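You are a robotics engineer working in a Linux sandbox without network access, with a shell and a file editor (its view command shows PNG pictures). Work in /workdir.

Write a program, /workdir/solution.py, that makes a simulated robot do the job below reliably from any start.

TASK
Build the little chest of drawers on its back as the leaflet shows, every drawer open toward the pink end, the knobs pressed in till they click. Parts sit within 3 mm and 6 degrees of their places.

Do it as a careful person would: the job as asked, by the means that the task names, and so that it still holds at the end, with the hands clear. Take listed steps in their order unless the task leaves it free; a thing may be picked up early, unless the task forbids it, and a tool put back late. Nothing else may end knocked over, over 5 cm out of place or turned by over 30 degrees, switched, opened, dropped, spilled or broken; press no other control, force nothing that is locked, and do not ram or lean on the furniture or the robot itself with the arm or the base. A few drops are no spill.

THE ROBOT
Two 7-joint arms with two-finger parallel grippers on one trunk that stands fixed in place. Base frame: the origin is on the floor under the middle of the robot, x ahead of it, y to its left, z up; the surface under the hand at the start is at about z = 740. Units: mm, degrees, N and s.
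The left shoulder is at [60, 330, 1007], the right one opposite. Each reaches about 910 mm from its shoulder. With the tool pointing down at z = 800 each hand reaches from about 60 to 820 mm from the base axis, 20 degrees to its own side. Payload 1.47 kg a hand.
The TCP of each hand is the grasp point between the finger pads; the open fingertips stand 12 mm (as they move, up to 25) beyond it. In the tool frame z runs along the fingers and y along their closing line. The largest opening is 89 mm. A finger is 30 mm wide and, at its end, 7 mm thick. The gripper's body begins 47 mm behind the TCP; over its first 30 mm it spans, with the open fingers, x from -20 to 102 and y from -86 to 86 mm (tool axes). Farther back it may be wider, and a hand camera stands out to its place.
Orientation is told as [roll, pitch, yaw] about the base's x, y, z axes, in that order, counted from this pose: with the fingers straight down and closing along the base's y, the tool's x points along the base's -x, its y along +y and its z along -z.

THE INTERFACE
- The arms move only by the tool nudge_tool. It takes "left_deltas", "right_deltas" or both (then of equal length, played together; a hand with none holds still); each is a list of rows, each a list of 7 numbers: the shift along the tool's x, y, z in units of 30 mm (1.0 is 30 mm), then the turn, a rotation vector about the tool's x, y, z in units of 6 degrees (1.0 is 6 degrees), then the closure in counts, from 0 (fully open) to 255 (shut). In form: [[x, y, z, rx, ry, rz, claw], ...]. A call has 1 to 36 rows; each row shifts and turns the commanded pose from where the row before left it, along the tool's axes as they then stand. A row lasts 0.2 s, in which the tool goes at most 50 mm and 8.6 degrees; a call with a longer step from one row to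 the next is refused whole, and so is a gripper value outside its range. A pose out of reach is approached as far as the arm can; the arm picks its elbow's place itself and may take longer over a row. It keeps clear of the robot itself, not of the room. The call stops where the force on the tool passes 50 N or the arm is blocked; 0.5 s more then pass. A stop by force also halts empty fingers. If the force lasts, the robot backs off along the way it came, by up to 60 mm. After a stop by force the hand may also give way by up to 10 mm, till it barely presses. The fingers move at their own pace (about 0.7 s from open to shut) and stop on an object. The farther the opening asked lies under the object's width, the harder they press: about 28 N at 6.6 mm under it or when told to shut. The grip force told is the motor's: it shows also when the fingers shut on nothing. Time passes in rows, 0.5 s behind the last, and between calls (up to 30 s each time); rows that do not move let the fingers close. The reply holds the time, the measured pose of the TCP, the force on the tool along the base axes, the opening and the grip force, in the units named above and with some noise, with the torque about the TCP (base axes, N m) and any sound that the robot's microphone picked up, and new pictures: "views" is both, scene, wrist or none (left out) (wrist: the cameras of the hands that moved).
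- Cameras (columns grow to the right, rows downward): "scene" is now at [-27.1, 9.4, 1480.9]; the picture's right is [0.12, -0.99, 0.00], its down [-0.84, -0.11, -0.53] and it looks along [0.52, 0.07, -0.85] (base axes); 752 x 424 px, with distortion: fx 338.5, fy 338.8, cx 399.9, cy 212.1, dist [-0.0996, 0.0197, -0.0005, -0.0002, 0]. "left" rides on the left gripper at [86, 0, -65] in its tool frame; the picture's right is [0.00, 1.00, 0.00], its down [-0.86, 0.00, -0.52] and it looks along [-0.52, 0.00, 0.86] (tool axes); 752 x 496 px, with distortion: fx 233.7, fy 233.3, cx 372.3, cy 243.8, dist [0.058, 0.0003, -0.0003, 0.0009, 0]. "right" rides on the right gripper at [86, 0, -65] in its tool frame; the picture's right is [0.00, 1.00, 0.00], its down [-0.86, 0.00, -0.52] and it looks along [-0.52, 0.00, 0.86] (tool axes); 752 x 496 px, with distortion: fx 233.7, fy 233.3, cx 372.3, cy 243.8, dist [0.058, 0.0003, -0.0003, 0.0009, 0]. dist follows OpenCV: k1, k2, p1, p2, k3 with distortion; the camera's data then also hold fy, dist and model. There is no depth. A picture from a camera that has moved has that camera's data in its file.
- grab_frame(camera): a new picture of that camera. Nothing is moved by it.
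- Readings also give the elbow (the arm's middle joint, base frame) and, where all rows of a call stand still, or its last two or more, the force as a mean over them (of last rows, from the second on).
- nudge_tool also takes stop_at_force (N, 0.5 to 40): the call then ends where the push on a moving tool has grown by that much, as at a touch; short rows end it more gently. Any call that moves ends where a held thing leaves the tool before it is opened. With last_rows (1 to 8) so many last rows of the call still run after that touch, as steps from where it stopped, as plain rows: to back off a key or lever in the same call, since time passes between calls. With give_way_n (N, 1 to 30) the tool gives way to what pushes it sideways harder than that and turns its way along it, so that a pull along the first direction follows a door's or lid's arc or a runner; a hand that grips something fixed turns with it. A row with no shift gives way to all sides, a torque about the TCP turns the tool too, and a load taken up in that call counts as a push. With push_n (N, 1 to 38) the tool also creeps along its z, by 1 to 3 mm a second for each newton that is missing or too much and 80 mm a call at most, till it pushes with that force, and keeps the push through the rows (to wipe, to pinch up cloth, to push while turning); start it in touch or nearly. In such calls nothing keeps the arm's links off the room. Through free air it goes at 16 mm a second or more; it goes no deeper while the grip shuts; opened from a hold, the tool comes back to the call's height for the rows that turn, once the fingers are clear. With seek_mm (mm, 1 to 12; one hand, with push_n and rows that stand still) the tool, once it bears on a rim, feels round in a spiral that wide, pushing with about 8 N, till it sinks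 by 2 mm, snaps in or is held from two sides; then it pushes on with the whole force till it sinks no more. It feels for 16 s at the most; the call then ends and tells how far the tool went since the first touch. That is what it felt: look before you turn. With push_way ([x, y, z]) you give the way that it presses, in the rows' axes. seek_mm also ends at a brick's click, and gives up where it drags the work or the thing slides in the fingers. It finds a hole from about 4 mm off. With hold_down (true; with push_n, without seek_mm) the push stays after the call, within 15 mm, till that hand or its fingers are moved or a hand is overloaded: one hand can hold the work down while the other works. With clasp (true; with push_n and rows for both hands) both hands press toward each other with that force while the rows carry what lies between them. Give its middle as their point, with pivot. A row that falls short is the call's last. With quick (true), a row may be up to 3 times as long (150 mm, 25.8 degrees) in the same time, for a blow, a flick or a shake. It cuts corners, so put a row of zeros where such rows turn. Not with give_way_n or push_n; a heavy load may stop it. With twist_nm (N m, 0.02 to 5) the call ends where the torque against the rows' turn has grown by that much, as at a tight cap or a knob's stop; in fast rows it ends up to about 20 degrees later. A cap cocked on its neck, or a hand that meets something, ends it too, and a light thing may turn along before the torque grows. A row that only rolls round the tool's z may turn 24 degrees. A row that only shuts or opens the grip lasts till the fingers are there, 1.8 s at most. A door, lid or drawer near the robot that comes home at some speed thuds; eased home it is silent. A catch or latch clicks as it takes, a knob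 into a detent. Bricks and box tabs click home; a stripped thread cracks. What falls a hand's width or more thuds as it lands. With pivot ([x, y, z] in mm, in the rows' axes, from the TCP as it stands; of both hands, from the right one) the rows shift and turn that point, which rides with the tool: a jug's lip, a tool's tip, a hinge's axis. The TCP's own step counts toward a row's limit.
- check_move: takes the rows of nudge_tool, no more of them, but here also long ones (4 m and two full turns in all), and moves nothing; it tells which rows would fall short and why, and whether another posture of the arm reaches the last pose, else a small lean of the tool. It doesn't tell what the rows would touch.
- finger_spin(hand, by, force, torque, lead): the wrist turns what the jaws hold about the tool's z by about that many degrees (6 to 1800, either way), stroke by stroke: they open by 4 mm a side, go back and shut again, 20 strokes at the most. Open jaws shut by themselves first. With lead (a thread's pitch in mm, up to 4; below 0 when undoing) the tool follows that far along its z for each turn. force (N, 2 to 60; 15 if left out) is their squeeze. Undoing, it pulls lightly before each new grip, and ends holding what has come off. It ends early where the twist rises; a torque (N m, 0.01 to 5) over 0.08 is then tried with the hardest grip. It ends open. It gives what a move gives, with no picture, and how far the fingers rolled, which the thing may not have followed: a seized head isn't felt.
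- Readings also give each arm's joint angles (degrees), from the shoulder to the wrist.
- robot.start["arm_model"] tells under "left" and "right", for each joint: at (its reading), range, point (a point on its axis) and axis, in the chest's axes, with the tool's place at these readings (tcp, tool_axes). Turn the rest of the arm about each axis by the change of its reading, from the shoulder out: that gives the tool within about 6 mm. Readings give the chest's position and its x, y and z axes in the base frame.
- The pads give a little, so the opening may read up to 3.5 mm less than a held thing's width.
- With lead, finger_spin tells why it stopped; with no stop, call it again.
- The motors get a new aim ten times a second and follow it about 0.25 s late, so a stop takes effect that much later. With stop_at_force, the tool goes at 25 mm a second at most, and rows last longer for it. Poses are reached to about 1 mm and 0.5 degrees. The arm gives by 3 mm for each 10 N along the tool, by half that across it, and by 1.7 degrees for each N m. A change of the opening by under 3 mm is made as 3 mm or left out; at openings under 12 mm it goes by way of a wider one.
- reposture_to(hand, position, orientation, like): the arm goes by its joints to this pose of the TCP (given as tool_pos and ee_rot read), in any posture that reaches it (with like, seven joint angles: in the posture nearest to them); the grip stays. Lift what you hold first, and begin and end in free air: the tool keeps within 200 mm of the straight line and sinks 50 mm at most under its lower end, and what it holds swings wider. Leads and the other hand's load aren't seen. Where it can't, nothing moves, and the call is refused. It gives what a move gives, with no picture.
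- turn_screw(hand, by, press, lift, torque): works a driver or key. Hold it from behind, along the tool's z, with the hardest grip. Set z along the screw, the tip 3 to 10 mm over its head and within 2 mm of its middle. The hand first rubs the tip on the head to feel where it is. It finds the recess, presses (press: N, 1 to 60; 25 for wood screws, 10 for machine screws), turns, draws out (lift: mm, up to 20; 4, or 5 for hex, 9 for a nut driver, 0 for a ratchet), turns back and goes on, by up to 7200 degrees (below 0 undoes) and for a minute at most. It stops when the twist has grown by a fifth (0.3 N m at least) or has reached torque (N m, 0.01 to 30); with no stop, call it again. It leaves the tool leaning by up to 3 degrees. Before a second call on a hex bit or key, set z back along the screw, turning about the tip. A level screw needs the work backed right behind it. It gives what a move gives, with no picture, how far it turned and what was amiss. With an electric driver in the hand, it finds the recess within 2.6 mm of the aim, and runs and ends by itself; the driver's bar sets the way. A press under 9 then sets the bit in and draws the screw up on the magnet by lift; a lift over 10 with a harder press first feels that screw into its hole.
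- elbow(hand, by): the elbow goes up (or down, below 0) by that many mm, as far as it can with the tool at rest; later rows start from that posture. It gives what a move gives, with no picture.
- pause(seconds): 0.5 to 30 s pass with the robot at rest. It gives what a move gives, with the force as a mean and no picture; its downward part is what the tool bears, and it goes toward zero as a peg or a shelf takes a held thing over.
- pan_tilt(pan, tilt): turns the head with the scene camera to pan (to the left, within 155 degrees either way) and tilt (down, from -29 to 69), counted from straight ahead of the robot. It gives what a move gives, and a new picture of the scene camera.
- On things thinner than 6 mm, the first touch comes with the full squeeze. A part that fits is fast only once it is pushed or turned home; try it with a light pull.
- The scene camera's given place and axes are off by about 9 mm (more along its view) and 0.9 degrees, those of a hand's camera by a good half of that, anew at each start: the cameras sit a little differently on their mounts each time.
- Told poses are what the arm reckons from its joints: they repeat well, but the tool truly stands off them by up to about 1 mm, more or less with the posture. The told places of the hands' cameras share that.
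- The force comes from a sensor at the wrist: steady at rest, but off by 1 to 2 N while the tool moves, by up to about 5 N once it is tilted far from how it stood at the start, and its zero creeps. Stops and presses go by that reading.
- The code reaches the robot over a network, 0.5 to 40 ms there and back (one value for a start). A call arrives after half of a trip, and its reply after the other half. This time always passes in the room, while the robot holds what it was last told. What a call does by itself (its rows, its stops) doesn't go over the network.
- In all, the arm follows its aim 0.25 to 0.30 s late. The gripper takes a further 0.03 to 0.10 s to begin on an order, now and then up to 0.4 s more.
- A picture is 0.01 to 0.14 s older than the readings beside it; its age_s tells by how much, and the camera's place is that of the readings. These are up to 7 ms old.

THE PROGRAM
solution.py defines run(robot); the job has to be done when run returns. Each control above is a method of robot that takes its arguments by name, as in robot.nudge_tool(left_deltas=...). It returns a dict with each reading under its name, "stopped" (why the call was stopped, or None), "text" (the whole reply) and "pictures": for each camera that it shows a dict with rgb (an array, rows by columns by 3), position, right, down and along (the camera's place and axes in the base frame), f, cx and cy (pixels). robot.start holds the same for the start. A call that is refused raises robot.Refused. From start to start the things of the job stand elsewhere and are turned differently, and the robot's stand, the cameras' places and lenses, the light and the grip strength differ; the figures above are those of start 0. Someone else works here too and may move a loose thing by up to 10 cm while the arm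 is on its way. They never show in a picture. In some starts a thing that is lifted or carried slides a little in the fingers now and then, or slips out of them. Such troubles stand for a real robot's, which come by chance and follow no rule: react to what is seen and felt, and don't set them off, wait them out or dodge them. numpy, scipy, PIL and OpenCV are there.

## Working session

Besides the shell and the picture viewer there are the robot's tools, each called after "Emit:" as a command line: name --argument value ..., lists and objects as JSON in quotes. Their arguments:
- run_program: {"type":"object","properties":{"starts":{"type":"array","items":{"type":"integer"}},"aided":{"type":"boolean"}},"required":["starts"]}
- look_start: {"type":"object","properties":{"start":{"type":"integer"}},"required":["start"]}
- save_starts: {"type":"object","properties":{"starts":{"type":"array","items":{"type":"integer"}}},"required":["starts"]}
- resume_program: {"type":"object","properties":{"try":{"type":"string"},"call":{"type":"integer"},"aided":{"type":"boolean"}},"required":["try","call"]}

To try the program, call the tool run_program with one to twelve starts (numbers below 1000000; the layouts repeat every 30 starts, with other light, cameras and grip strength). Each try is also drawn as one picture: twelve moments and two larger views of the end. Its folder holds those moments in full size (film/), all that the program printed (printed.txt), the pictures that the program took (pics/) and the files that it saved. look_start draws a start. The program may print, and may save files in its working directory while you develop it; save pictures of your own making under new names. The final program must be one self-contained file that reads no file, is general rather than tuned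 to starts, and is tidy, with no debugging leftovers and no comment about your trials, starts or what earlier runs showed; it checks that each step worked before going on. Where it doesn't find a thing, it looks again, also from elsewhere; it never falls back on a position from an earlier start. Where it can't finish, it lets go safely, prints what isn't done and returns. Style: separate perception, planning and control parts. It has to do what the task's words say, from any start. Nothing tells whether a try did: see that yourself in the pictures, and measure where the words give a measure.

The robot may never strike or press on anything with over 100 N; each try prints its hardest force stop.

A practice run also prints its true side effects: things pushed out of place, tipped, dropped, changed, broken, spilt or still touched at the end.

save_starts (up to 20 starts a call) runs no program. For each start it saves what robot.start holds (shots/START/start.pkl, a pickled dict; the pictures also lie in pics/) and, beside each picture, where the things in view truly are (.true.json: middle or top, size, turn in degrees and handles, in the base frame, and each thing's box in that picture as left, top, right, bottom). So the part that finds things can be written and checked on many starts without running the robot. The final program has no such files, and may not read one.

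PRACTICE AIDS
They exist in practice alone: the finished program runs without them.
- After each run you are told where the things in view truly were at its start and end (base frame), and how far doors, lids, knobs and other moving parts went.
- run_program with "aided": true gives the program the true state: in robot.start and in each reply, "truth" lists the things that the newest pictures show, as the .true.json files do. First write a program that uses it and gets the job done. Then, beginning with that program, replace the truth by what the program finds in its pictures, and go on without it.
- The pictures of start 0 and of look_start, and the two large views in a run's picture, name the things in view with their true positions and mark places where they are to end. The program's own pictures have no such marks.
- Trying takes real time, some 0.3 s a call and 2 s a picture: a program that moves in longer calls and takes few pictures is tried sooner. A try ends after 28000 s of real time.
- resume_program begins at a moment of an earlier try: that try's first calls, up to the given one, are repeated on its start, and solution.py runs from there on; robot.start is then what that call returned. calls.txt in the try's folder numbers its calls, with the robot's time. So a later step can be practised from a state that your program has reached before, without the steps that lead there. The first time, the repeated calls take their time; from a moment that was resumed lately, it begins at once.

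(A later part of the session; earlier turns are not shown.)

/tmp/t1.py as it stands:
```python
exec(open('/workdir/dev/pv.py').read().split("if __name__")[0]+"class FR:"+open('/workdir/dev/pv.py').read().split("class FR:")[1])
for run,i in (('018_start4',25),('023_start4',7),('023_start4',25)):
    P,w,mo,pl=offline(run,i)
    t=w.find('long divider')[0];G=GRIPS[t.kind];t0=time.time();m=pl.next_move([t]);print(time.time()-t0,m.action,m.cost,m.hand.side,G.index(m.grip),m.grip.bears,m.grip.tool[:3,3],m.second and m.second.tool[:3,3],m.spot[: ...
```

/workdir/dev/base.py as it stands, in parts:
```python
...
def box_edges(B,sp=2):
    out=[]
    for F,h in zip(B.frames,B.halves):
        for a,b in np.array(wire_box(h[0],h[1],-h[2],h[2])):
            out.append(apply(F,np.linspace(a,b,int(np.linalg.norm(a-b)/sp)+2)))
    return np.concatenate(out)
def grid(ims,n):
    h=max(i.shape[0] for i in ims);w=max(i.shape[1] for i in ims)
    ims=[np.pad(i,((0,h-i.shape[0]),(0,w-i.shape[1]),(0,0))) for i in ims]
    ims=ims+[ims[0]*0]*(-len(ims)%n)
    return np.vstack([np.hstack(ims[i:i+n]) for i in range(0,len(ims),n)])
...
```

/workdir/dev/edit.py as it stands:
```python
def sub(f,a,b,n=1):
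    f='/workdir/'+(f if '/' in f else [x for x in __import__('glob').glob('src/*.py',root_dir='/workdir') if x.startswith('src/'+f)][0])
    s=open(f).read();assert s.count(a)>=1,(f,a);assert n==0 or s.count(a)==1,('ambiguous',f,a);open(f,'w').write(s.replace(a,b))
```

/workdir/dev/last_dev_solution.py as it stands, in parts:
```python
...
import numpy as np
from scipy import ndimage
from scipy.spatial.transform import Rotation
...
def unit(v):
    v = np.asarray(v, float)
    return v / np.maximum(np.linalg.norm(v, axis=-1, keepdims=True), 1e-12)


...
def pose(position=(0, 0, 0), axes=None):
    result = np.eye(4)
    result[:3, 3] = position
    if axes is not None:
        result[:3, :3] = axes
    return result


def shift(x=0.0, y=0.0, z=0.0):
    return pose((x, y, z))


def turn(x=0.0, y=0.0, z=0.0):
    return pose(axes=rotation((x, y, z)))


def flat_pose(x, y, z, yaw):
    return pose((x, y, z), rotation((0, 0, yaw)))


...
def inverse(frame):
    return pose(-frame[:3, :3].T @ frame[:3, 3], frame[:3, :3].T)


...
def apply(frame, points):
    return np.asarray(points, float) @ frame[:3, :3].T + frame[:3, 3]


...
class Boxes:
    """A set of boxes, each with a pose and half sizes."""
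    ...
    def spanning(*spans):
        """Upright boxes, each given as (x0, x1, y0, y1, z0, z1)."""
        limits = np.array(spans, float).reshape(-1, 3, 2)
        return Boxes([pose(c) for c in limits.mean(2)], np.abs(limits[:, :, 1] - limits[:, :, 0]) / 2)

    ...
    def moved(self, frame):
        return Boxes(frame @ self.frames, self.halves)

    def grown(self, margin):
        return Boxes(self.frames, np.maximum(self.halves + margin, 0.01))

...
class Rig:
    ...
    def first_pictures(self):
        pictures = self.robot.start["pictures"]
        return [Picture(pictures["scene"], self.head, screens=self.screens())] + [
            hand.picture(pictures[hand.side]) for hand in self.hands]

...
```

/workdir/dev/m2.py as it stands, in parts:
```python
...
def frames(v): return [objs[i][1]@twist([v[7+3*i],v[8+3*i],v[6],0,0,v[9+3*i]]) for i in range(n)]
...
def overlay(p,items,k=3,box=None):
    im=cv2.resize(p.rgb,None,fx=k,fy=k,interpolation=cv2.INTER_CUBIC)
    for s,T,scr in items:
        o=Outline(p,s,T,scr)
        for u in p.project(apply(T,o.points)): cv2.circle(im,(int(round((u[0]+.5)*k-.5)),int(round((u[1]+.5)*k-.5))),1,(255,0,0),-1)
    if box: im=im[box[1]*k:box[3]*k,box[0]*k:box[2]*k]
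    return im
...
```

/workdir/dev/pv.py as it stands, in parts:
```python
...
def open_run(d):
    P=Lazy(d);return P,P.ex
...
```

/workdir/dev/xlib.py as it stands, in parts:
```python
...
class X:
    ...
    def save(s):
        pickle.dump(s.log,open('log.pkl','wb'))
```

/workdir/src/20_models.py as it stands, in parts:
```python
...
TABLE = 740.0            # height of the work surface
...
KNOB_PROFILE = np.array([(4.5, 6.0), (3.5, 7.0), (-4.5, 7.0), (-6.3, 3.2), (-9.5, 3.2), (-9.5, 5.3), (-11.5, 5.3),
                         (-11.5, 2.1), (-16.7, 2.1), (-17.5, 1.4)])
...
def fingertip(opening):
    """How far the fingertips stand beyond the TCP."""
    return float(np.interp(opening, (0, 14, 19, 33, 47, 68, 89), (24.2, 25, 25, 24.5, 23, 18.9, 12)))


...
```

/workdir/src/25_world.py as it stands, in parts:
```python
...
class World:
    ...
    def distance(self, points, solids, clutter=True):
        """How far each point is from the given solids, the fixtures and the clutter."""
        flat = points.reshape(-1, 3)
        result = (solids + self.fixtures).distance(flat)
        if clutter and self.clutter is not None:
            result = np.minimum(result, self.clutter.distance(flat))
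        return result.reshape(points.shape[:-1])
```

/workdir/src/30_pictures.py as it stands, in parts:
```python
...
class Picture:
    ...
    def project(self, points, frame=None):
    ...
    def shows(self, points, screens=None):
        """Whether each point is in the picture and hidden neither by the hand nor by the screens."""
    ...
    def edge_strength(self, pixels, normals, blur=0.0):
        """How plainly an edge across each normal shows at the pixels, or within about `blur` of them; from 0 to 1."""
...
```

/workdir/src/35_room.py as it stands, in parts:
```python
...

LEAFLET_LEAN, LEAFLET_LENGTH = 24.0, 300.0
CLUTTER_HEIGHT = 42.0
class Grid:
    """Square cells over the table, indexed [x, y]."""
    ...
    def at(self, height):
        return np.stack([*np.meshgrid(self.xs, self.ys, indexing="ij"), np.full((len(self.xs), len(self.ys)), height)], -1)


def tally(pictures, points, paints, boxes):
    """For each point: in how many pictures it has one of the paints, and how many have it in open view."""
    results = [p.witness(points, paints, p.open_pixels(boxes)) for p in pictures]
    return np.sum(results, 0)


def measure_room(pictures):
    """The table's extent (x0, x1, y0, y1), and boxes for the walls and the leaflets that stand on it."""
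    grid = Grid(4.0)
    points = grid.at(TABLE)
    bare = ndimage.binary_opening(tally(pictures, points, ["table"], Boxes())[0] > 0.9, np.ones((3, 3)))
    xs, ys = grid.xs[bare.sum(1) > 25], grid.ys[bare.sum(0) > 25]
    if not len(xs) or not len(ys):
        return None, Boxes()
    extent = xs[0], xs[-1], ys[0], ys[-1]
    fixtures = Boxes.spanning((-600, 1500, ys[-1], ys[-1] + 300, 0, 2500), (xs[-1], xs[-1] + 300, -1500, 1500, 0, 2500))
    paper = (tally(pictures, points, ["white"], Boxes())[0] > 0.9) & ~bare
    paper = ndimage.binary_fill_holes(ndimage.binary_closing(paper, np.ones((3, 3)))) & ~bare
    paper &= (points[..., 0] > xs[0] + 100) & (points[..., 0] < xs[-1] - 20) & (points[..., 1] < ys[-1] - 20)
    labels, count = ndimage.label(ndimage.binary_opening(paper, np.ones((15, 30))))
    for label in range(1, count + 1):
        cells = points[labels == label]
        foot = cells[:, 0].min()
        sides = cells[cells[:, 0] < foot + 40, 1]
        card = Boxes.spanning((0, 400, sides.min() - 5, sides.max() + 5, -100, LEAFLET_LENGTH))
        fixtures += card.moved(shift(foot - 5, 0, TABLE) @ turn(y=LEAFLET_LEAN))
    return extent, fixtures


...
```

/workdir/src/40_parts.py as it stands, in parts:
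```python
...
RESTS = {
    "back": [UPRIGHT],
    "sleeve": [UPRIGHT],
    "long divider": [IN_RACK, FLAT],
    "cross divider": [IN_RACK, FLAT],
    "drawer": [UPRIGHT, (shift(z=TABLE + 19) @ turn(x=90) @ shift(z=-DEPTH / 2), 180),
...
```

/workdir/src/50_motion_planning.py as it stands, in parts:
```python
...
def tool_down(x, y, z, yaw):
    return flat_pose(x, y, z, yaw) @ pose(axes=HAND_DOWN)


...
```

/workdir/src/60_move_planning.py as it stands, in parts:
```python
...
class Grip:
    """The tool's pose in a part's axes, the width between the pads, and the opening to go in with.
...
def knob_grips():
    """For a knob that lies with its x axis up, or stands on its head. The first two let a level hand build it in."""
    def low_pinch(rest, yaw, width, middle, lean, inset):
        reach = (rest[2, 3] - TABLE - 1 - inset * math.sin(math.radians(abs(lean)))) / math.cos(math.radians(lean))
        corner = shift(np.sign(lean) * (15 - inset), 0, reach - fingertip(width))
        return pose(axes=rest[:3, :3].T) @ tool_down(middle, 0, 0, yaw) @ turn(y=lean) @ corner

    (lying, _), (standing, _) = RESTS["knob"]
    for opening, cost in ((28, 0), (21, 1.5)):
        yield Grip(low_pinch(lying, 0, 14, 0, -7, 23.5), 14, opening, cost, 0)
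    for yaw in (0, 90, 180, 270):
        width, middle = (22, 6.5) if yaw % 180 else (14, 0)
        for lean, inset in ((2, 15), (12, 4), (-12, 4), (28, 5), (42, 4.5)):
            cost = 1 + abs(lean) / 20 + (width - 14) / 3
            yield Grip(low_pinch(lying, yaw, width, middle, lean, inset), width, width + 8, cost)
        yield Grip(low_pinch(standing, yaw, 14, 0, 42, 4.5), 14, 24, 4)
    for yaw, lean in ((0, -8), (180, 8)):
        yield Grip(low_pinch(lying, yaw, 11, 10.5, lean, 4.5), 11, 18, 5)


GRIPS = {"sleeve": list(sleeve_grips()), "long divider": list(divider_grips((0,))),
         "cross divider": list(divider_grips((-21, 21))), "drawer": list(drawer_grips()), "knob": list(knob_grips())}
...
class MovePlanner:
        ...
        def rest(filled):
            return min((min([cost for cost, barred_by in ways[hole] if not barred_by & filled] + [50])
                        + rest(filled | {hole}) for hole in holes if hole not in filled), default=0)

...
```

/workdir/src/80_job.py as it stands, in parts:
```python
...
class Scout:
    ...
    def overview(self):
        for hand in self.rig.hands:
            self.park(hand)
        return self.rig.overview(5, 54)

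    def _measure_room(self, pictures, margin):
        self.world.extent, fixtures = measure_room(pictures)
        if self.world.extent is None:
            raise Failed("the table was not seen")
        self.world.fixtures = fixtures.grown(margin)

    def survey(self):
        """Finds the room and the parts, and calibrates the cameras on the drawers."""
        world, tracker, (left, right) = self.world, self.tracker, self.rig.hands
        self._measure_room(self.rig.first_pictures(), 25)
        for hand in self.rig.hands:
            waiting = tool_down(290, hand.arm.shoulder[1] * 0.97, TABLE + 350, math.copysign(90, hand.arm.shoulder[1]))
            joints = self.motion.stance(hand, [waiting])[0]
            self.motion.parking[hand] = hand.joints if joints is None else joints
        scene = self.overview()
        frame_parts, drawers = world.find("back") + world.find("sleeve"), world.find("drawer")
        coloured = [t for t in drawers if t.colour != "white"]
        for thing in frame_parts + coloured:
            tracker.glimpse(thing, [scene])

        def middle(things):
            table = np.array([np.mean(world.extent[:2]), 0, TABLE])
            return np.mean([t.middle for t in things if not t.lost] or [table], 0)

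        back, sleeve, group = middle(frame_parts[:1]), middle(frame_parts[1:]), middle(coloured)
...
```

View /workdir/v/a.png

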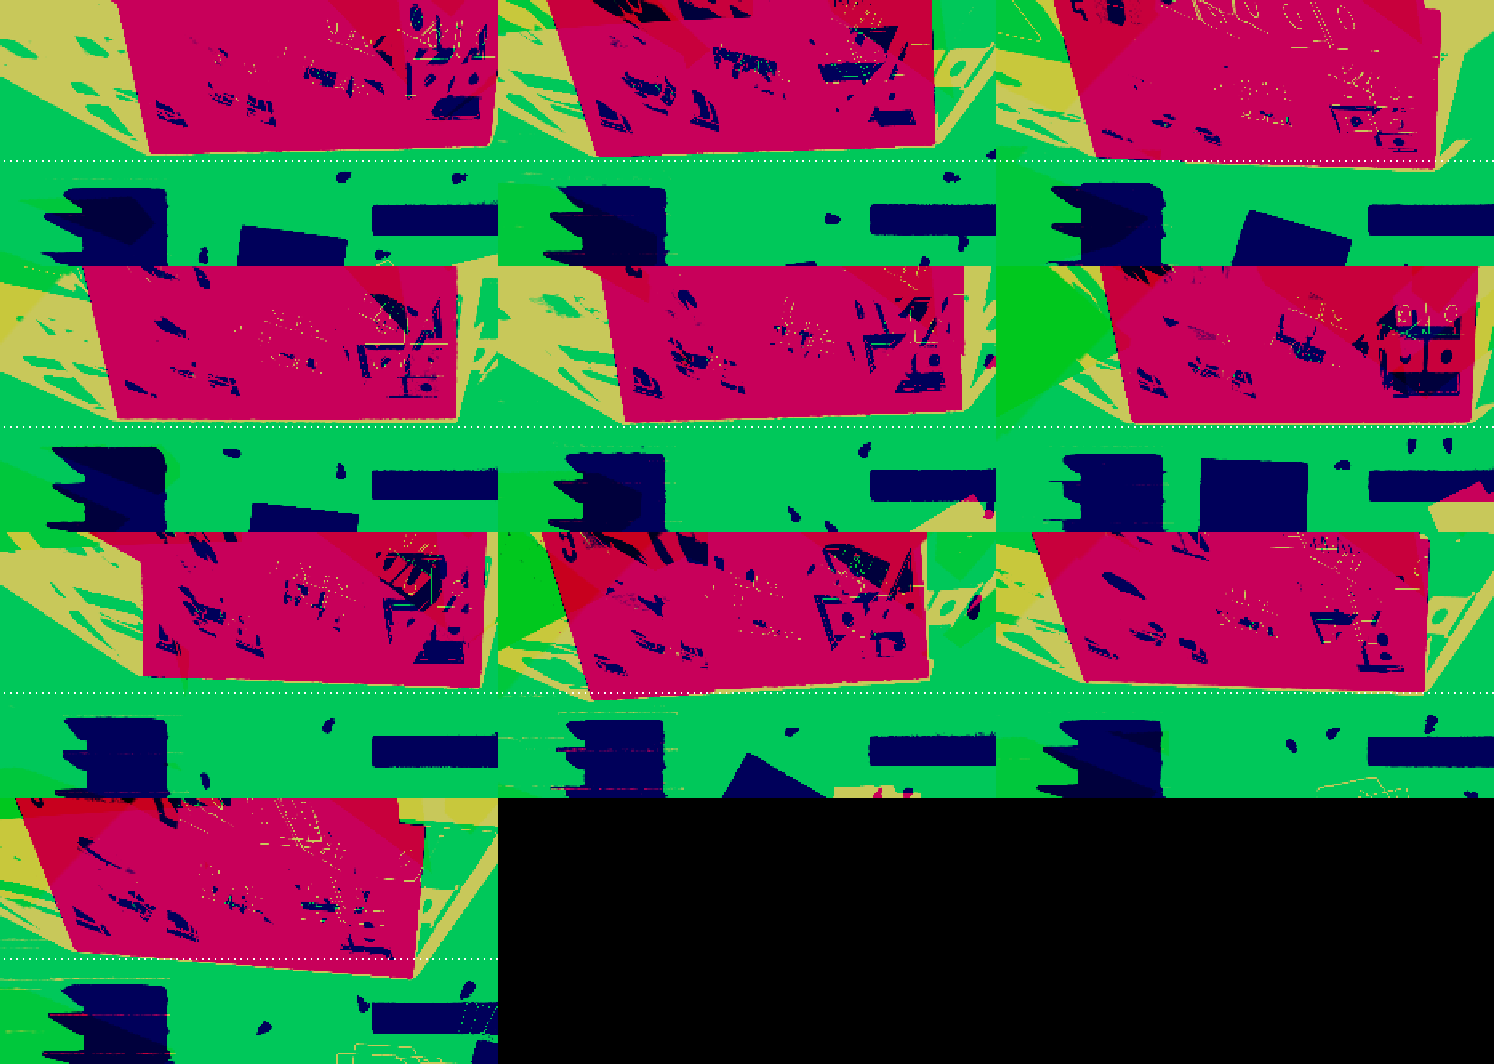

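```bash
cd /workdir; cat src/00*.py; python3 - <<'E'
exec(open('/workdir/dev/edit.py').read())
sub('35','''        cells = points[labels == label]
        foot = cells[:, 0].min()
        sides = cells[cells[:, 0] < foot + 40, 1]
        card = Boxes.spanning((0, 400, sides.min() - 5, sides.max() + 5, -100, LEAFLET_LENGTH))
        fixtures += card.moved(shift(foot - 5, 0, TABLE) @ turn(y=LEAFLET_LEAN))
    return extent, fixtures
''','''        fixtures += leaflet_over(points[ndimage.binary_dilation(labels == label, iterations=4, mask=paper)])
    return extent, fixtures
''')
sub('35','''def measure_room(pictures):''','''def leaflet_over(cells):
    """A box for a leaning card, from the points of the table that it hides. Their near edge is its foot."""
    front = np.array([min(cells[cells[:, 1] == y], key=lambda cell: cell[0]) for y in np.unique(cells[:, 1])])
    front = front[front[:, 0] < front[:, 0].min() + 45]
    slope = np.clip(stats.theilslopes(front[:, 0], front[:, 1])[0], -0.15, 0.15) if len(front) > 1 else 0
    frame = flat_pose(0, 0, TABLE, -math.degrees(math.atan(slope)))
    depths, sides, _ = apply(inverse(frame), cells).T
    sides = sides[depths < depths.min() + 20]
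    card = Boxes.spanning((0, 400, sides.min() - 5, sides.max() + 5, -100, LEAFLET_LENGTH))
    return card.moved(frame @ shift(x=depths.min() - 4) @ turn(y=LEAFLET_LEAN))


def measure_room(pictures):''')
sub('00','from scipy import ndimage','from scipy import ndimage, stats')
E
cat > /tmp/k11.py <<'E'
exec(open('/tmp/t1.py').read().split('\n')[0])
racks={3:(539,300),4:(589,350),5:(539,300),6:(539,300),7:(489,400),8:(639,300),9:(639,300),10:(589,350),11:(539,300),12:(589,400)}
ims=[]
for n,(x0,y0) in racks.items():
    P,ex=open_run(f'runs/0{37 if n<7 else 39}_start{n}')
    pics=[P[i] for i in range(4,14) if P.files[i]]
    for p in pics: p.camera.correction=[e for e,f in zip(P.log,P.files) if f and f.endswith(p.name)][-1]['correction']
    ext,B=measure_room(pics);B=Boxes(B.frames[2:],B.halves[2:])
    e0,B0=measure_room([P[i] for i in range(3)]);B0=Boxes(B0.frames[2:],B0.halves[2:]).grown(25)
    g=Grid(2.0,(x0,x0+330),(y0-520,y0+160));pts=g.at(TABLE)
    b=tally(pics,pts,['table'],Boxes())[0];wh,seen=tally(pics,pts,['white'],Boxes())
    im=np.dstack([np.clip(wh,0,1)*200,np.clip(b,0,1)*200,np.clip(seen,0,3)*30]).astype(np.uint8)
    for BB,c in ((B,255),(B0,0)):
        d=BB.distance(pts.reshape(-1,3)).reshape(b.shape);im[np.abs(d)<1]=c
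    ims.append(cv2.resize(im[::-1,::-1],None,fx=1.5,fy=1.5,interpolation=cv2.INTER_NEAREST))
    if n in (4,12):
        pts=box_edges(B);pts=pts[(pts[:,2]>TABLE)];p=P[3];p.camera.correction=[e for e,f in zip(P.log,P.files) if f and f.endswith('scene')][-1]['correction']
        ims.append(overlay(p,[pts],2,(230,20,485,140),.9))
vt.save('v/a.png',grid(ims,3))
E
python3 /tmp/k11.py
```

```text
"""Builds the six-drawer chest on its back, as its leaflet shows.

Lengths are in mm and angles in degrees. Poses are 4 x 4 matrices in the robot's base frame.
The file has five parts: geometry, the models of the parts and the robot, perception, planning,
and control, which ends with the job itself.
"""
import functools
import itertools
import math
import re

import cv2
import numpy as np
from scipy import ndimage
from scipy.spatial.transform import Rotation
```

View /workdir/v/a.png

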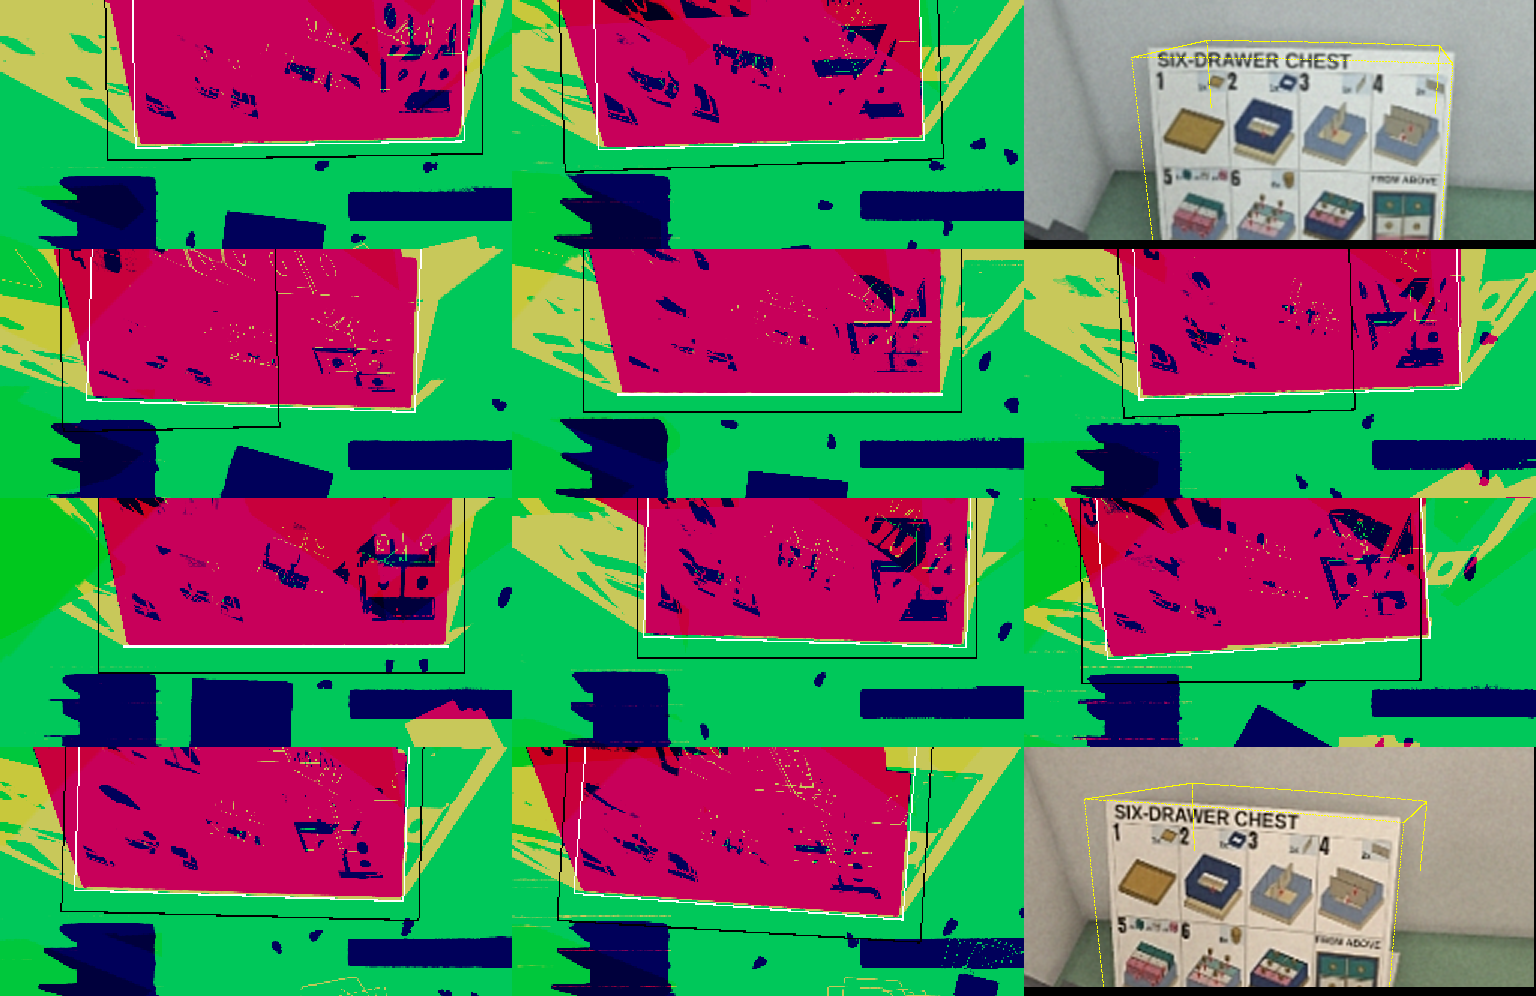

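```bash
cd /workdir; cat > /tmp/k13.py <<'E'
exec(open('/tmp/t1.py').read().split('\n')[0])
racks={3:(539,300),4:(589,350),5:(539,300),6:(539,300),7:(489,400),8:(639,300),9:(639,300),10:(589,350),11:(539,300),12:(589,400)}
for n,(x0,y0) in racks.items():
    P,ex=open_run(f'runs/0{37 if n<7 else 39}_start{n}')
    pics=[P[i] for i in range(3,14) if P.files[i]]
    for p in pics: p.camera.correction=[e for e,f in zip(P.log,P.files) if f and f.endswith(p.name)][-1]['correction']
    ext,B=measure_room(pics[1:]);j=2+np.argmax(B.frames[2:,1,3]);F,h=B.frames[j],B.halves[j]
    foot=F@shift(-200,0,-100)@turn(y=-LEAFLET_LEAN)@shift(x=4)
    best=[]
    for lean in np.arange(14,34,1.):
      for dx in (-4,0,4):
        fr=foot@shift(x=dx)@turn(y=lean);tot=0;res=[]
        for s in (1,-1):
            sc=[]
            for dy in np.arange(-16,5,1.):
                pts=np.c_[np.zeros(40),np.full(40,s*(h[1]+dy)),np.linspace(10,280,40)];v=0
                for p in pics:
                    q=apply(fr,pts);ok=p.shows(q);a=unit(p.project(apply(fr,pts+(0,0,1)))-p.project(q));v+=(p.edge_strength(p.project(q),a[:,::-1]*(1,-1),1.0)*ok).sum()
                sc.append((v,dy))
            tot+=max(sc)[0];res.append(max(sc)[1])
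        best.append((tot,lean,dx,res))
    tot,lean,dx,res=max(best);fr=foot@shift(x=dx)@turn(y=lean);sc=[]
    for L in np.arange(270,340,1.):
        pts=np.c_[np.zeros(40),np.linspace(-200,200,40),np.full(40,L)];v=0
        for p in pics:
            q=apply(fr,pts);ok=p.shows(q);a=unit(p.project(apply(fr,pts+(0,1,0)))-p.project(q));v+=(p.edge_strength(p.project(q),a[:,::-1]*(1,-1),1.0)*ok).sum()
        sc.append((round(v),L))
    print(n,round(tot),lean,dx,res,round(2*h[1]+sum(res)),sorted(sc)[::-1][:8])
E
python3 /tmp/k13.py | sed 's/np.float64//g'
```

```text
3 158 30.0 -4 [(-11.0), (-8.0)] 419 [(33, (302.0)), (33, (301.0)), (33, (300.0)), (33, (299.0)), (33, (298.0)), (32, (297.0)), (31, (303.0)), (31, (296.0))]
4 166 30.0 -4 [(-10.0), (-2.0)] 422 [(32, (315.0)), (32, (314.0)), (32, (313.0)), (32, (312.0)), (31, (316.0)), (31, (311.0)), (30, (317.0)), (30, (310.0))]
5 178 30.0 -4 [(-11.0), (-6.0)] 421 [(33, (335.0)), (33, (334.0)), (32, (336.0)), (32, (333.0)), (32, (332.0)), (31, (337.0)), (30, (331.0)), (29, (338.0))]
6 181 29.0 -4 [(-10.0), (-3.0)] 421 [(32, (319.0)), (32, (318.0)), (32, (317.0)), (31, (321.0)), (31, (320.0)), (31, (316.0)), (31, (315.0)), (30, (314.0))]
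7 167 29.0 -4 [(-8.0), (-3.0)] 419 [(33, (299.0)), (32, (301.0)), (32, (300.0)), (32, (298.0)), (32, (297.0)), (31, (302.0)), (31, (296.0)), (29, (303.0))]
8 133 30.0 -4 [(-16.0), (-5.0)] 413 [(31, (299.0)), (31, (298.0)), (31, (297.0)), (30, (300.0)), (30, (296.0)), (30, (295.0)), (29, (301.0)), (29, (294.0))]
9 119 30.0 -4 [(-4.0), (-16.0)] 410 [(31, (325.0)), (30, (327.0)), (30, (326.0)), (30, (324.0)), (30, (323.0)), (29, (328.0)), (29, (322.0)), (28, (321.0))]
10 122 29.0 -4 [(-8.0), (-14.0)] 410 [(32, (302.0)), (32, (301.0)), (32, (300.0)), (32, (299.0)), (32, (298.0)), (31, (303.0)), (31, (297.0)), (30, (296.0))]
11 176 29.0 -4 [(-15.0), (-3.0)] 421 [(32, (311.0)), (32, (310.0)), (32, (309.0)), (31, (313.0)), (31, (312.0)), (31, (308.0)), (31, (307.0)), (30, (306.0))]
12 191 30.0 -4 [(-15.0), (-5.0)] 420 [(33, (302.0)), (32, (304.0)), (32, (303.0)), (32, (301.0)), (32, (300.0)), (31, (305.0)), (31, (299.0)), (30, (306.0))]
```

```bash
cd /workdir; sed -i 's/for lean in np.arange(14,34,1.)/for lean in np.arange(27,34,.5)/; s/for dx in (-4,0,4)/for dx in (-10,-8,-6,-4,-2,0)/; s/np.arange(-16,5,1.)/np.arange(-20,3,1.)/' /tmp/k13.py; python3 /tmp/k13.py | sed 's/np.float64//g' | cut -c1-80
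```

```text
3 160 30.5 -6 [(-11.0), (-9.0)] 418 [(33, (303.0)), (33, (302.0)), (33, (301.0))
4 169 30.5 -6 [(-11.0), (-2.0)] 421 [(32, (316.0)), (32, (315.0)), (32, (314.0))
5 178 29.5 -4 [(-11.0), (-6.0)] 421 [(33, (335.0)), (33, (334.0)), (32, (336.0))
6 187 30.5 -10 [(-11.0), (-4.0)] 419 [(32, (322.0)), (32, (321.0)), (32, (320.0)
7 169 30.0 -6 [(-8.0), (-3.0)] 419 [(33, (300.0)), (33, (299.0)), (32, (302.0)),
8 135 28.5 -10 [(-19.0), (-7.0)] 408 [(31, (300.0)), (30, (302.0)), (30, (301.0)
9 121 29.5 -4 [(-4.0), (-17.0)] 409 [(30, (327.0)), (30, (326.0)), (30, (325.0))
10 122 29.5 -4 [(-8.0), (-13.0)] 411 [(33, (300.0)), (32, (302.0)), (32, (301.0)
11 178 31.5 -8 [(-14.0), (-3.0)] 422 [(32, (314.0)), (32, (313.0)), (32, (312.0)
12 191 29.5 -4 [(-16.0), (-5.0)] 419 [(32, (304.0)), (32, (303.0)), (32, (302.0)
```

```bash
cd /workdir; grep -h "PLAN" runs/03[4-9]_start*/dev.txt | grep knob | grep -o "g[0-9]* " | sort | uniq -c | sort -k1,1nr | head -20; grep -h "PLAN" runs/039_start9/dev.txt | tail -12; cat src/90*.py; grep -n "RESTS" -A8 src/40*.py | head -40
```

```text
     81 g0 
      7 g1 
      5 g8 
      4 g 
      4 g10 
      3 g3 
      2 g14 
      2 g2 
      2 g26 
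      2 g6 
      1 g15 
      1 g17 
      1 g20 
      1 g4 
      1 g5 
 510  919s cpu 132 p119 PLAN build in knob [654.44 200.24 747.  ] left g0 c0.0 place [-29.5   0. ] 150
 534  964s cpu 138 p123 PLAN build in knob [727.5   46.84 747.  ] left g0 c0.6 place [-29.5  43. ] 150
 567 1025s cpu 151 p130 PLAN drag knob [661.98 108.26 751.  ] left g- c11.2 spot [681.98 108.26 744.5 ]
 592 1089s cpu 163 p135 PLAN build in knob [681.34 110.85 747.  ] left g0 c0.4 place [-29.5  43. ] 150
 622 1143s cpu 166 p140 PLAN build in knob [ 600.06 -281.68  747.  ] right g1 c3.0 place [ 29.5 -43. ] 45
 648 1185s cpu 172 p144 PLAN set down knob [ 784.48 -192.9   747.  ] right g6 c11.4 spot [ 435. -115.  747.]
 667 1214s cpu 175 p148 PLAN build in knob [ 432.2 -108.6  747. ] right g0 c0.0 place [29.5  0. ] 45
 688 1247s cpu 180 p152 PLAN drag knob [665.18 -56.38 747.  ] right g- c8.6 spot [639.09 -61.57 747.  ]
 712 1302s cpu 192 p157 PLAN drag knob [666.62 -58.66 747.  ] right g- c8.9 spot [639.26 -64.6  747.  ]
 736 1363s cpu 204 p162 PLAN drag knob [665.48 -59.74 747.  ] right g- c8.4 spot [637.81 -65.81 747.  ]
 760 1424s cpu 217 p167 PLAN set down knob [658.04 -62.84 747.  ] right g10 c13.8 spot [ 435. -115.  747.]
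 779 1459s cpu 219 p171 PLAN build in knob [ 431.3 -110.1  747. ] right g0 c0.0 place [29.5 43. ] 45

# ======================================================================================
# The job
# ======================================================================================

PATIENCE = 12    # so many steps may fail with one part before it is given up
SETBACKS = Failed, ArithmeticError, ValueError, cv2.error    # a fit may also break down on a hopeless picture


class Job:
    """Builds the parts in, in the leaflet's order."""

    def __init__(self, robot):
        self.rig, self.world = Rig(robot), World()
        motion = MotionPlanner(self.world, self.rig.hands)
        self.planner, self.scout = MovePlanner(self.world, motion), Scout(self.rig, self.world, motion)
        self.fitter, self.move, self.concern = Fitter(self.scout), None, None

    @property
    def _held(self):
        return self.move.hand.load if self.move else None

    def _plan(self, things):
        """The next move. A part that has given trouble may be in the others' way, so it is tried first."""
        if self._held:
            return self.planner.onward(self._held, self.move.hand, self.move.grip) or \
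                self.planner.putting_away(self._held, self.move.hand, self.move.grip)
        known = [t for t in things if not t.lost]
        return self.planner.next_move([t for t in known if 0 < t.troubles < 3]) or self.planner.next_move(known)

    def _step(self, things):
        """One search or one move. `concern` is the thing that a failure counts against."""
        missing = [t for t in things if t.lost and (t.troubles < 3 or all(other.lost for other in things))]
        if self.world.base.lost:
            self.concern = self.world.base
            self.scout.look_for(self.concern)
        elif missing and not self._held:
            self.concern = missing[0]
            self.scout.look_for(self.concern)
            self.fitter.adopt(self.concern)
        else:
            self.concern = self._held or min((t for t in things if not t.lost), key=lambda t: t.troubles)
            move = self._plan(things)
            if move is None:
                self.concern.lost = not self._held
                raise Failed(f"no hand can bring the {self.concern} to its place")
            self.move, self.concern = move, move.thing
            self.fitter.carry_out(move)

    def _stage(self, kind):
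        """Builds in all parts of one kind and inspects the chest. Tells whether that is done."""
        kinds = ["knob"] if kind == "knob" else list(ENTRY)
        while self.world.base.troubles < PATIENCE and (not self._held or self._held.troubles < PATIENCE):
            earliest = next((parts for parts in map(self.world.loose, ENTRY) if parts), [])
            pending = earliest if earliest and list(ENTRY).index(earliest[0].kind) <= list(ENTRY).index(kind) else []
            things = [t for t in pending if t.troubles < PATIENCE]
            if pending and not things:
                return False
            try:
                if things or self.world.base.lost:
                    self._step(things)
                else:
                    self.concern = self.world.base
                    self.fitter.inspect(*kinds)
                    return True
            except SETBACKS:
                self.concern.troubles += 1
                if self.move:
                    self.fitter.withdraw(self.move)
        return False

    def build(self):
        """Tells whether the chest is complete."""
        self.scout.survey()
        for kind in ENTRY:
            if kind == "knob":
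                self.scout.survey_knobs()
            if not self._stage(kind):
                return False
        return True

    def clear_away(self):
        """Sets down what is still held, and takes the hands away."""
        if self._held:
            move = self.planner.putting_away(self._held, self.move.hand, self.move.grip)
            if move:
                self.fitter.set_down(move)
        for hand in self.scout.motion.parking:
            self.scout.park(hand)


def run(robot):
    job, complete = Job(robot), False
    try:
        complete = job.build()
    except SETBACKS as failure:
        print("Stopped:", failure)
    try:
        job.clear_away()
    except SETBACKS as failure:
        print("The hands may not be clear:", failure)
    if complete:
        print("The chest is built.")
    else:
        print("Not built in:", ", ".join(str(t) for t in job.world.loose(*ENTRY)) or "nothing, but the last check failed")
9:RESTS = {
10-    "back": [UPRIGHT],
11-    "sleeve": [UPRIGHT],
12-    "long divider": [IN_RACK, FLAT],
13-    "cross divider": [IN_RACK, FLAT],
14-    "drawer": [UPRIGHT, (shift(z=TABLE + 19) @ turn(x=90) @ shift(z=-DEPTH / 2), 180),
15-               (shift(z=TABLE + 27) @ turn(y=90) @ shift(z=-DEPTH / 2), 180)],
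16-    "knob": [(shift(z=TABLE + KNOB_RADIUS) @ turn(y=-90), 360), (shift(z=TABLE + KNOB_TOP) @ turn(x=180), 1)],
17-}
```

```bash
cd /workdir; python3 - <<'E'
exec(open('/workdir/dev/edit.py').read())
sub('35','LEAFLET_LEAN, LEAFLET_LENGTH = 24.0, 300.0','LEAFLET_LEAN, LEAFLET_LENGTH = 29.0, 345.0')
sub('35','depths.min() - 4)','depths.min() - 8)')
sub('80','''        self._measure_room(self.rig.first_pictures(), 25)
''','''        first = self.rig.first_pictures()
        self._measure_room(first, 25)
''')
sub('80','''        scene = self.overview()
        frame_parts''','''        scene = self.overview()
        self._measure_room(first + [scene], 25)
        frame_parts''')
sub('60','''    def low_pinch(rest, yaw, width, middle, lean, inset):
        reach = (rest[2, 3] - TABLE - 1 - inset * math.sin(math.radians(abs(lean)))) / math.cos(math.radians(lean))
        corner = shift(np.sign(lean) * (15 - inset), 0, reach - fingertip(width))
        return pose(axes=rest[:3, :3].T) @ tool_down(middle, 0, 0, yaw) @ turn(y=lean) @ corner

    (lying, _), (standing, _) = RESTS["knob"]
    for opening, cost in ((28, 0), (21, 1.5)):
        yield Grip(low_pinch(lying, 0, 14, 0, -7, 23.5), 14, opening, cost, 0)
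    for yaw in (0, 90, 180, 270):
        width, middle = (22, 6.5) if yaw % 180 else (14, 0)
        for lean, inset in ((2, 15), (12, 4), (-12, 4), (28, 5), (42, 4.5)):
            cost = 1 + abs(lean) / 20 + (width - 14) / 3
            yield Grip(low_pinch(lying, yaw, width, middle, lean, inset), width, width + 8, cost)
        yield Grip(low_pinch(standing, yaw, 14, 0, 42, 4.5), 14, 24, 4)
    for yaw, lean in ((0, -8), (180, 8)):
        yield Grip(low_pinch(lying, yaw, 11, 10.5, lean, 4.5), 11, 18, 5)
''','''    def low_pinch(rest, yaw, width, point, lean, inset):
        reach = (rest[2, 3] - TABLE - 1 - inset * math.sin(math.radians(abs(lean)))) / math.cos(math.radians(lean))
        corner = shift(np.sign(lean) * (15 - inset), 0, reach - fingertip(width))
        return pose(axes=rest[:3, :3].T) @ tool_down(*point, 0, yaw) @ turn(y=lean) @ corner

    (lying, _), (standing, _) = RESTS["knob"]
    for opening, cost in ((28, 0), (21, 1.5)):
        yield Grip(low_pinch(lying, 0, 14, (0, 0), -7, 23.5), 14, opening, cost, 0)
    # By the head or from end to end, squarely or askew: (yaw, width, middle of the grip, cost)
    ways = [(0, 14, (0, 0), 1), (90, 22, (6.5, 0), 3.5), (30, 15.5, (0, 0), 4), (-30, 15.5, (0, 0), 4),
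            (65, 23, (6.5, -2.8), 6), (115, 23, (6.5, 2.8), 6)]
    for (yaw, width, point, cost), about in itertools.product(ways, (0, 180)):
        for lean, inset in ((2, 15), (12, 4), (-12, 4), (28, 5), (42, 4.5)):
            yield Grip(low_pinch(lying, yaw + about, width, point, lean, inset), width, math.ceil(width) + 8, cost + abs(lean) / 20)
    for yaw in range(0, 360, 45):
        yield Grip(low_pinch(standing, yaw, 14, (0, 0), 42, 4.5), 14, 24, 4)
    for yaw, lean in ((0, -8), (180, 8)):
        yield Grip(low_pinch(lying, yaw, 11, (10.5, 0), lean, 4.5), 11, 18, 5)
''')
E
cat > /tmp/k14.py <<'E'
exec(open('/tmp/t1.py').read().split('\n')[0])
# check the grips against the knob's true outline
ang=np.radians(np.arange(0,360,10));pts=np.concatenate([np.c_[r*np.cos(ang),r*np.sin(ang),np.full(len(ang),z)] for z,r in KNOB_PROFILE])
for n,g in enumerate(GRIPS['knob']):
    q=apply(inverse(g.tool),pts);inside=(np.abs(q[:,0])<15)&(q[:,2]<fingertip(g.width));q=q[inside]
    a,b=q[q[:,1].argmin()],q[q[:,1].argmax()]
    print(n,g.width,g.opening,round(g.cost,1),'span %.1f %.1f'%(a[1],b[1]),'margin to pad edges %.1f %.1f %.1f %.1f'%(15-abs(a[0]),fingertip(g.width)-a[2],15-abs(b[0]),fingertip(g.width)-b[2]))
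E
python3 /tmp/k14.py
```

```text
0 14 28 0 span -7.0 7.0 margin to pad edges 10.0 3.6 10.0 3.6
1 14 21 1.5 span -7.0 7.0 margin to pad edges 10.0 3.6 10.0 3.6
2 14 22 1.1 span -7.0 7.0 margin to pad edges 11.5 5.4 11.5 5.4
3 14 22 1.6 span -7.0 7.0 margin to pad edges 7.4 4.6 7.4 4.6
4 14 22 1.6 span -7.0 7.0 margin to pad edges 0.6 6.0 0.6 6.0
5 14 22 2.4 span -7.0 7.0 margin to pad edges 8.1 2.5 8.1 2.5
6 14 22 3.1 span -7.0 7.0 margin to pad edges 7.1 1.7 7.1 1.7
7 14 22 1.1 span -7.0 7.0 margin to pad edges 10.5 5.3 11.5 5.6
8 14 22 1.6 span -7.0 7.0 margin to pad edges 8.4 4.3 0.6 6.0
9 14 22 1.6 span -7.0 7.0 margin to pad edges 7.4 4.6 7.4 4.6
10 14 22 2.4 span -7.0 7.0 margin to pad edges 9.0 2.0 1.9 5.8
11 14 22 3.1 span -7.0 7.0 margin to pad edges 7.8 1.0 1.9 6.4
12 22 30 3.6 span -11.0 11.0 margin to pad edges 15.0 6.9 14.8 11.5
13 22 30 4.1 span -11.0 11.0 margin to pad edges 4.3 6.7 5.2 11.2
14 22 30 4.1 span -11.0 11.0 margin to pad edges 4.3 6.7 5.2 11.2
15 22 30 4.9 span -11.0 11.0 margin to pad edges 5.7 5.4 7.8 9.4
16 22 30 5.6 span -11.0 11.0 margin to pad edges 5.4 5.1 8.5 8.5
17 22 30 3.6 span -11.0 11.0 margin to pad edges 14.8 11.5 15.0 6.9
18 22 30 4.1 span -11.0 11.0 margin to pad edges 5.2 11.2 4.3 6.7
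19 22 30 4.1 span -11.0 11.0 margin to pad edges 5.2 11.2 4.3 6.7
20 22 30 4.9 span -11.0 11.0 margin to pad edges 7.8 9.4 5.7 5.4
21 22 30 5.6 span -11.0 11.0 margin to pad edges 8.5 8.5 5.4 5.1
22 15.5 24 4.1 span -10.3 7.8 margin to pad edges 7.7 5.7 14.5 5.5
23 15.5 24 4.6 span -8.3 7.8 margin to pad edges 3.6 5.4 3.5 5.4
24 15.5 24 4.6 span -10.3 7.8 margin to pad edges 11.1 3.8 4.5 5.2
25 15.5 24 5.4 span -9.3 7.8 margin to pad edges 0.1 6.8 4.6 4.4
26 15.5 24 6.1 span -10.1 7.8 margin to pad edges 0.2 10.4 4.2 4.3
27 15.5 24 4.1 span -7.8 10.3 margin to pad edges 14.5 5.5 7.7 5.2
28 15.5 24 4.6 span -7.8 10.3 margin to pad edges 4.5 5.2 11.1 3.8
29 15.5 24 4.6 span -7.8 8.3 margin to pad edges 3.5 5.4 3.6 5.4
30 15.5 24 5.4 span -7.8 10.3 margin to pad edges 5.4 3.9 11.5 0.7
31 15.5 24 6.1 span -7.8 10.1 margin to pad edges 4.8 3.7 11.3 0.4
32 15.5 24 4.1 span -7.8 10.3 margin to pad edges 14.5 5.5 7.7 5.7
33 15.5 24 4.6 span -7.8 8.3 margin to pad edges 3.5 5.4 3.6 5.4
34 15.5 24 4.6 span -7.8 10.3 margin to pad edges 4.5 5.2 11.1 3.8
35 15.5 24 5.4 span -7.8 9.3 margin to pad edges 4.6 4.4 0.1 6.8
36 15.5 24 6.1 span -7.8 10.1 margin to pad edges 4.2 4.3 0.2 10.4
37 15.5 24 4.1 span -10.3 7.8 margin to pad edges 7.7 5.2 14.5 5.5
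38 15.5 24 4.6 span -10.3 7.8 margin to pad edges 11.1 3.8 4.5 5.2
39 15.5 24 4.6 span -8.3 7.8 margin to pad edges 3.6 5.4 3.5 5.4
40 15.5 24 5.4 span -10.3 7.8 margin to pad edges 11.5 0.7 5.4 3.9
41 15.5 24 6.1 span -10.1 7.8 margin to pad edges 11.3 0.4 4.8 3.7
42 23 31 6.1 span -9.4 13.7 margin to pad edges 9.1 5.7 11.7 5.6
43 23 31 6.6 span -5.6 13.7 margin to pad edges 4.1 5.3 0.7 6.0
44 23 31 6.6 span -9.4 13.7 margin to pad edges 9.8 4.1 7.3 4.6
45 23 31 7.4 span -8.9 13.7 margin to pad edges 0.6 6.5 2.1 5.7
46 23 31 8.1 span -9.4 13.7 margin to pad edges 0.1 8.0 2.0 6.2
47 23 31 6.1 span -13.7 9.4 margin to pad edges 11.7 5.4 9.1 5.3
48 23 31 6.6 span -13.7 9.4 margin to pad edges 7.3 4.6 9.8 4.1
49 23 31 6.6 span -13.7 5.6 margin to pad edges 0.7 6.0 4.1 5.3
50 23 31 7.4 span -13.7 9.4 margin to pad edges 7.9 2.6 10.2 1.4
51 23 31 8.1 span -13.7 9.4 margin to pad edges 7.0 1.8 8.9 0.1
52 23 31 6.1 span -9.4 13.7 margin to pad edges 9.1 5.3 11.7 5.4
53 23 31 6.6 span -9.4 13.7 margin to pad edges 9.8 4.1 7.3 4.6
54 23 31 6.6 span -5.6 13.7 margin to pad edges 4.1 5.3 0.7 6.0
55 23 31 7.4 span -9.4 13.7 margin to pad edges 10.2 1.4 7.9 2.6
56 23 31 8.1 span -9.4 13.7 margin to pad edges 8.9 0.1 7.0 1.8
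57 23 31 6.1 span -13.7 9.4 margin to pad edges 11.7 5.6 9.1 5.7
58 23 31 6.6 span -13.7 5.6 margin to pad edges 0.7 6.0 4.1 5.3
59 23 31 6.6 span -13.7 9.4 margin to pad edges 7.3 4.6 9.8 4.1
60 23 31 7.4 span -13.7 8.9 margin to pad edges 2.1 5.7 0.6 6.5
61 23 31 8.1 span -13.7 9.4 margin to pad edges 2.0 6.2 0.1 8.0
62 14 24 4 span -7.0 7.0 margin to pad edges 7.5 4.0 7.5 4.0
63 14 24 4 span -7.0 7.0 margin to pad edges 8.0 3.6 7.1 4.4
64 14 24 4 span -7.0 7.0 margin to pad edges 7.5 4.0 7.5 4.0
65 14 24 4 span -7.0 7.0 margin to pad edges 8.0 3.6 8.0 3.6
66 14 24 4 span -7.0 7.0 margin to pad edges 7.5 4.0 7.5 4.0
67 14 24 4 span -7.0 7.0 margin to pad edges 8.0 3.6 7.1 4.4
68 14 24 4 span -7.0 7.0 margin to pad edges 7.5 4.0 7.5 4.0
69 14 24 4 span -7.0 7.0 margin to pad edges 7.1 4.4 7.1 4.4
70 11 18 5 span -5.3 5.3 margin to pad edges 3.5 5.6 3.5 5.6
71 11 18 5 span -5.3 5.3 margin to pad edges 5.5 5.3 3.5 5.6
```

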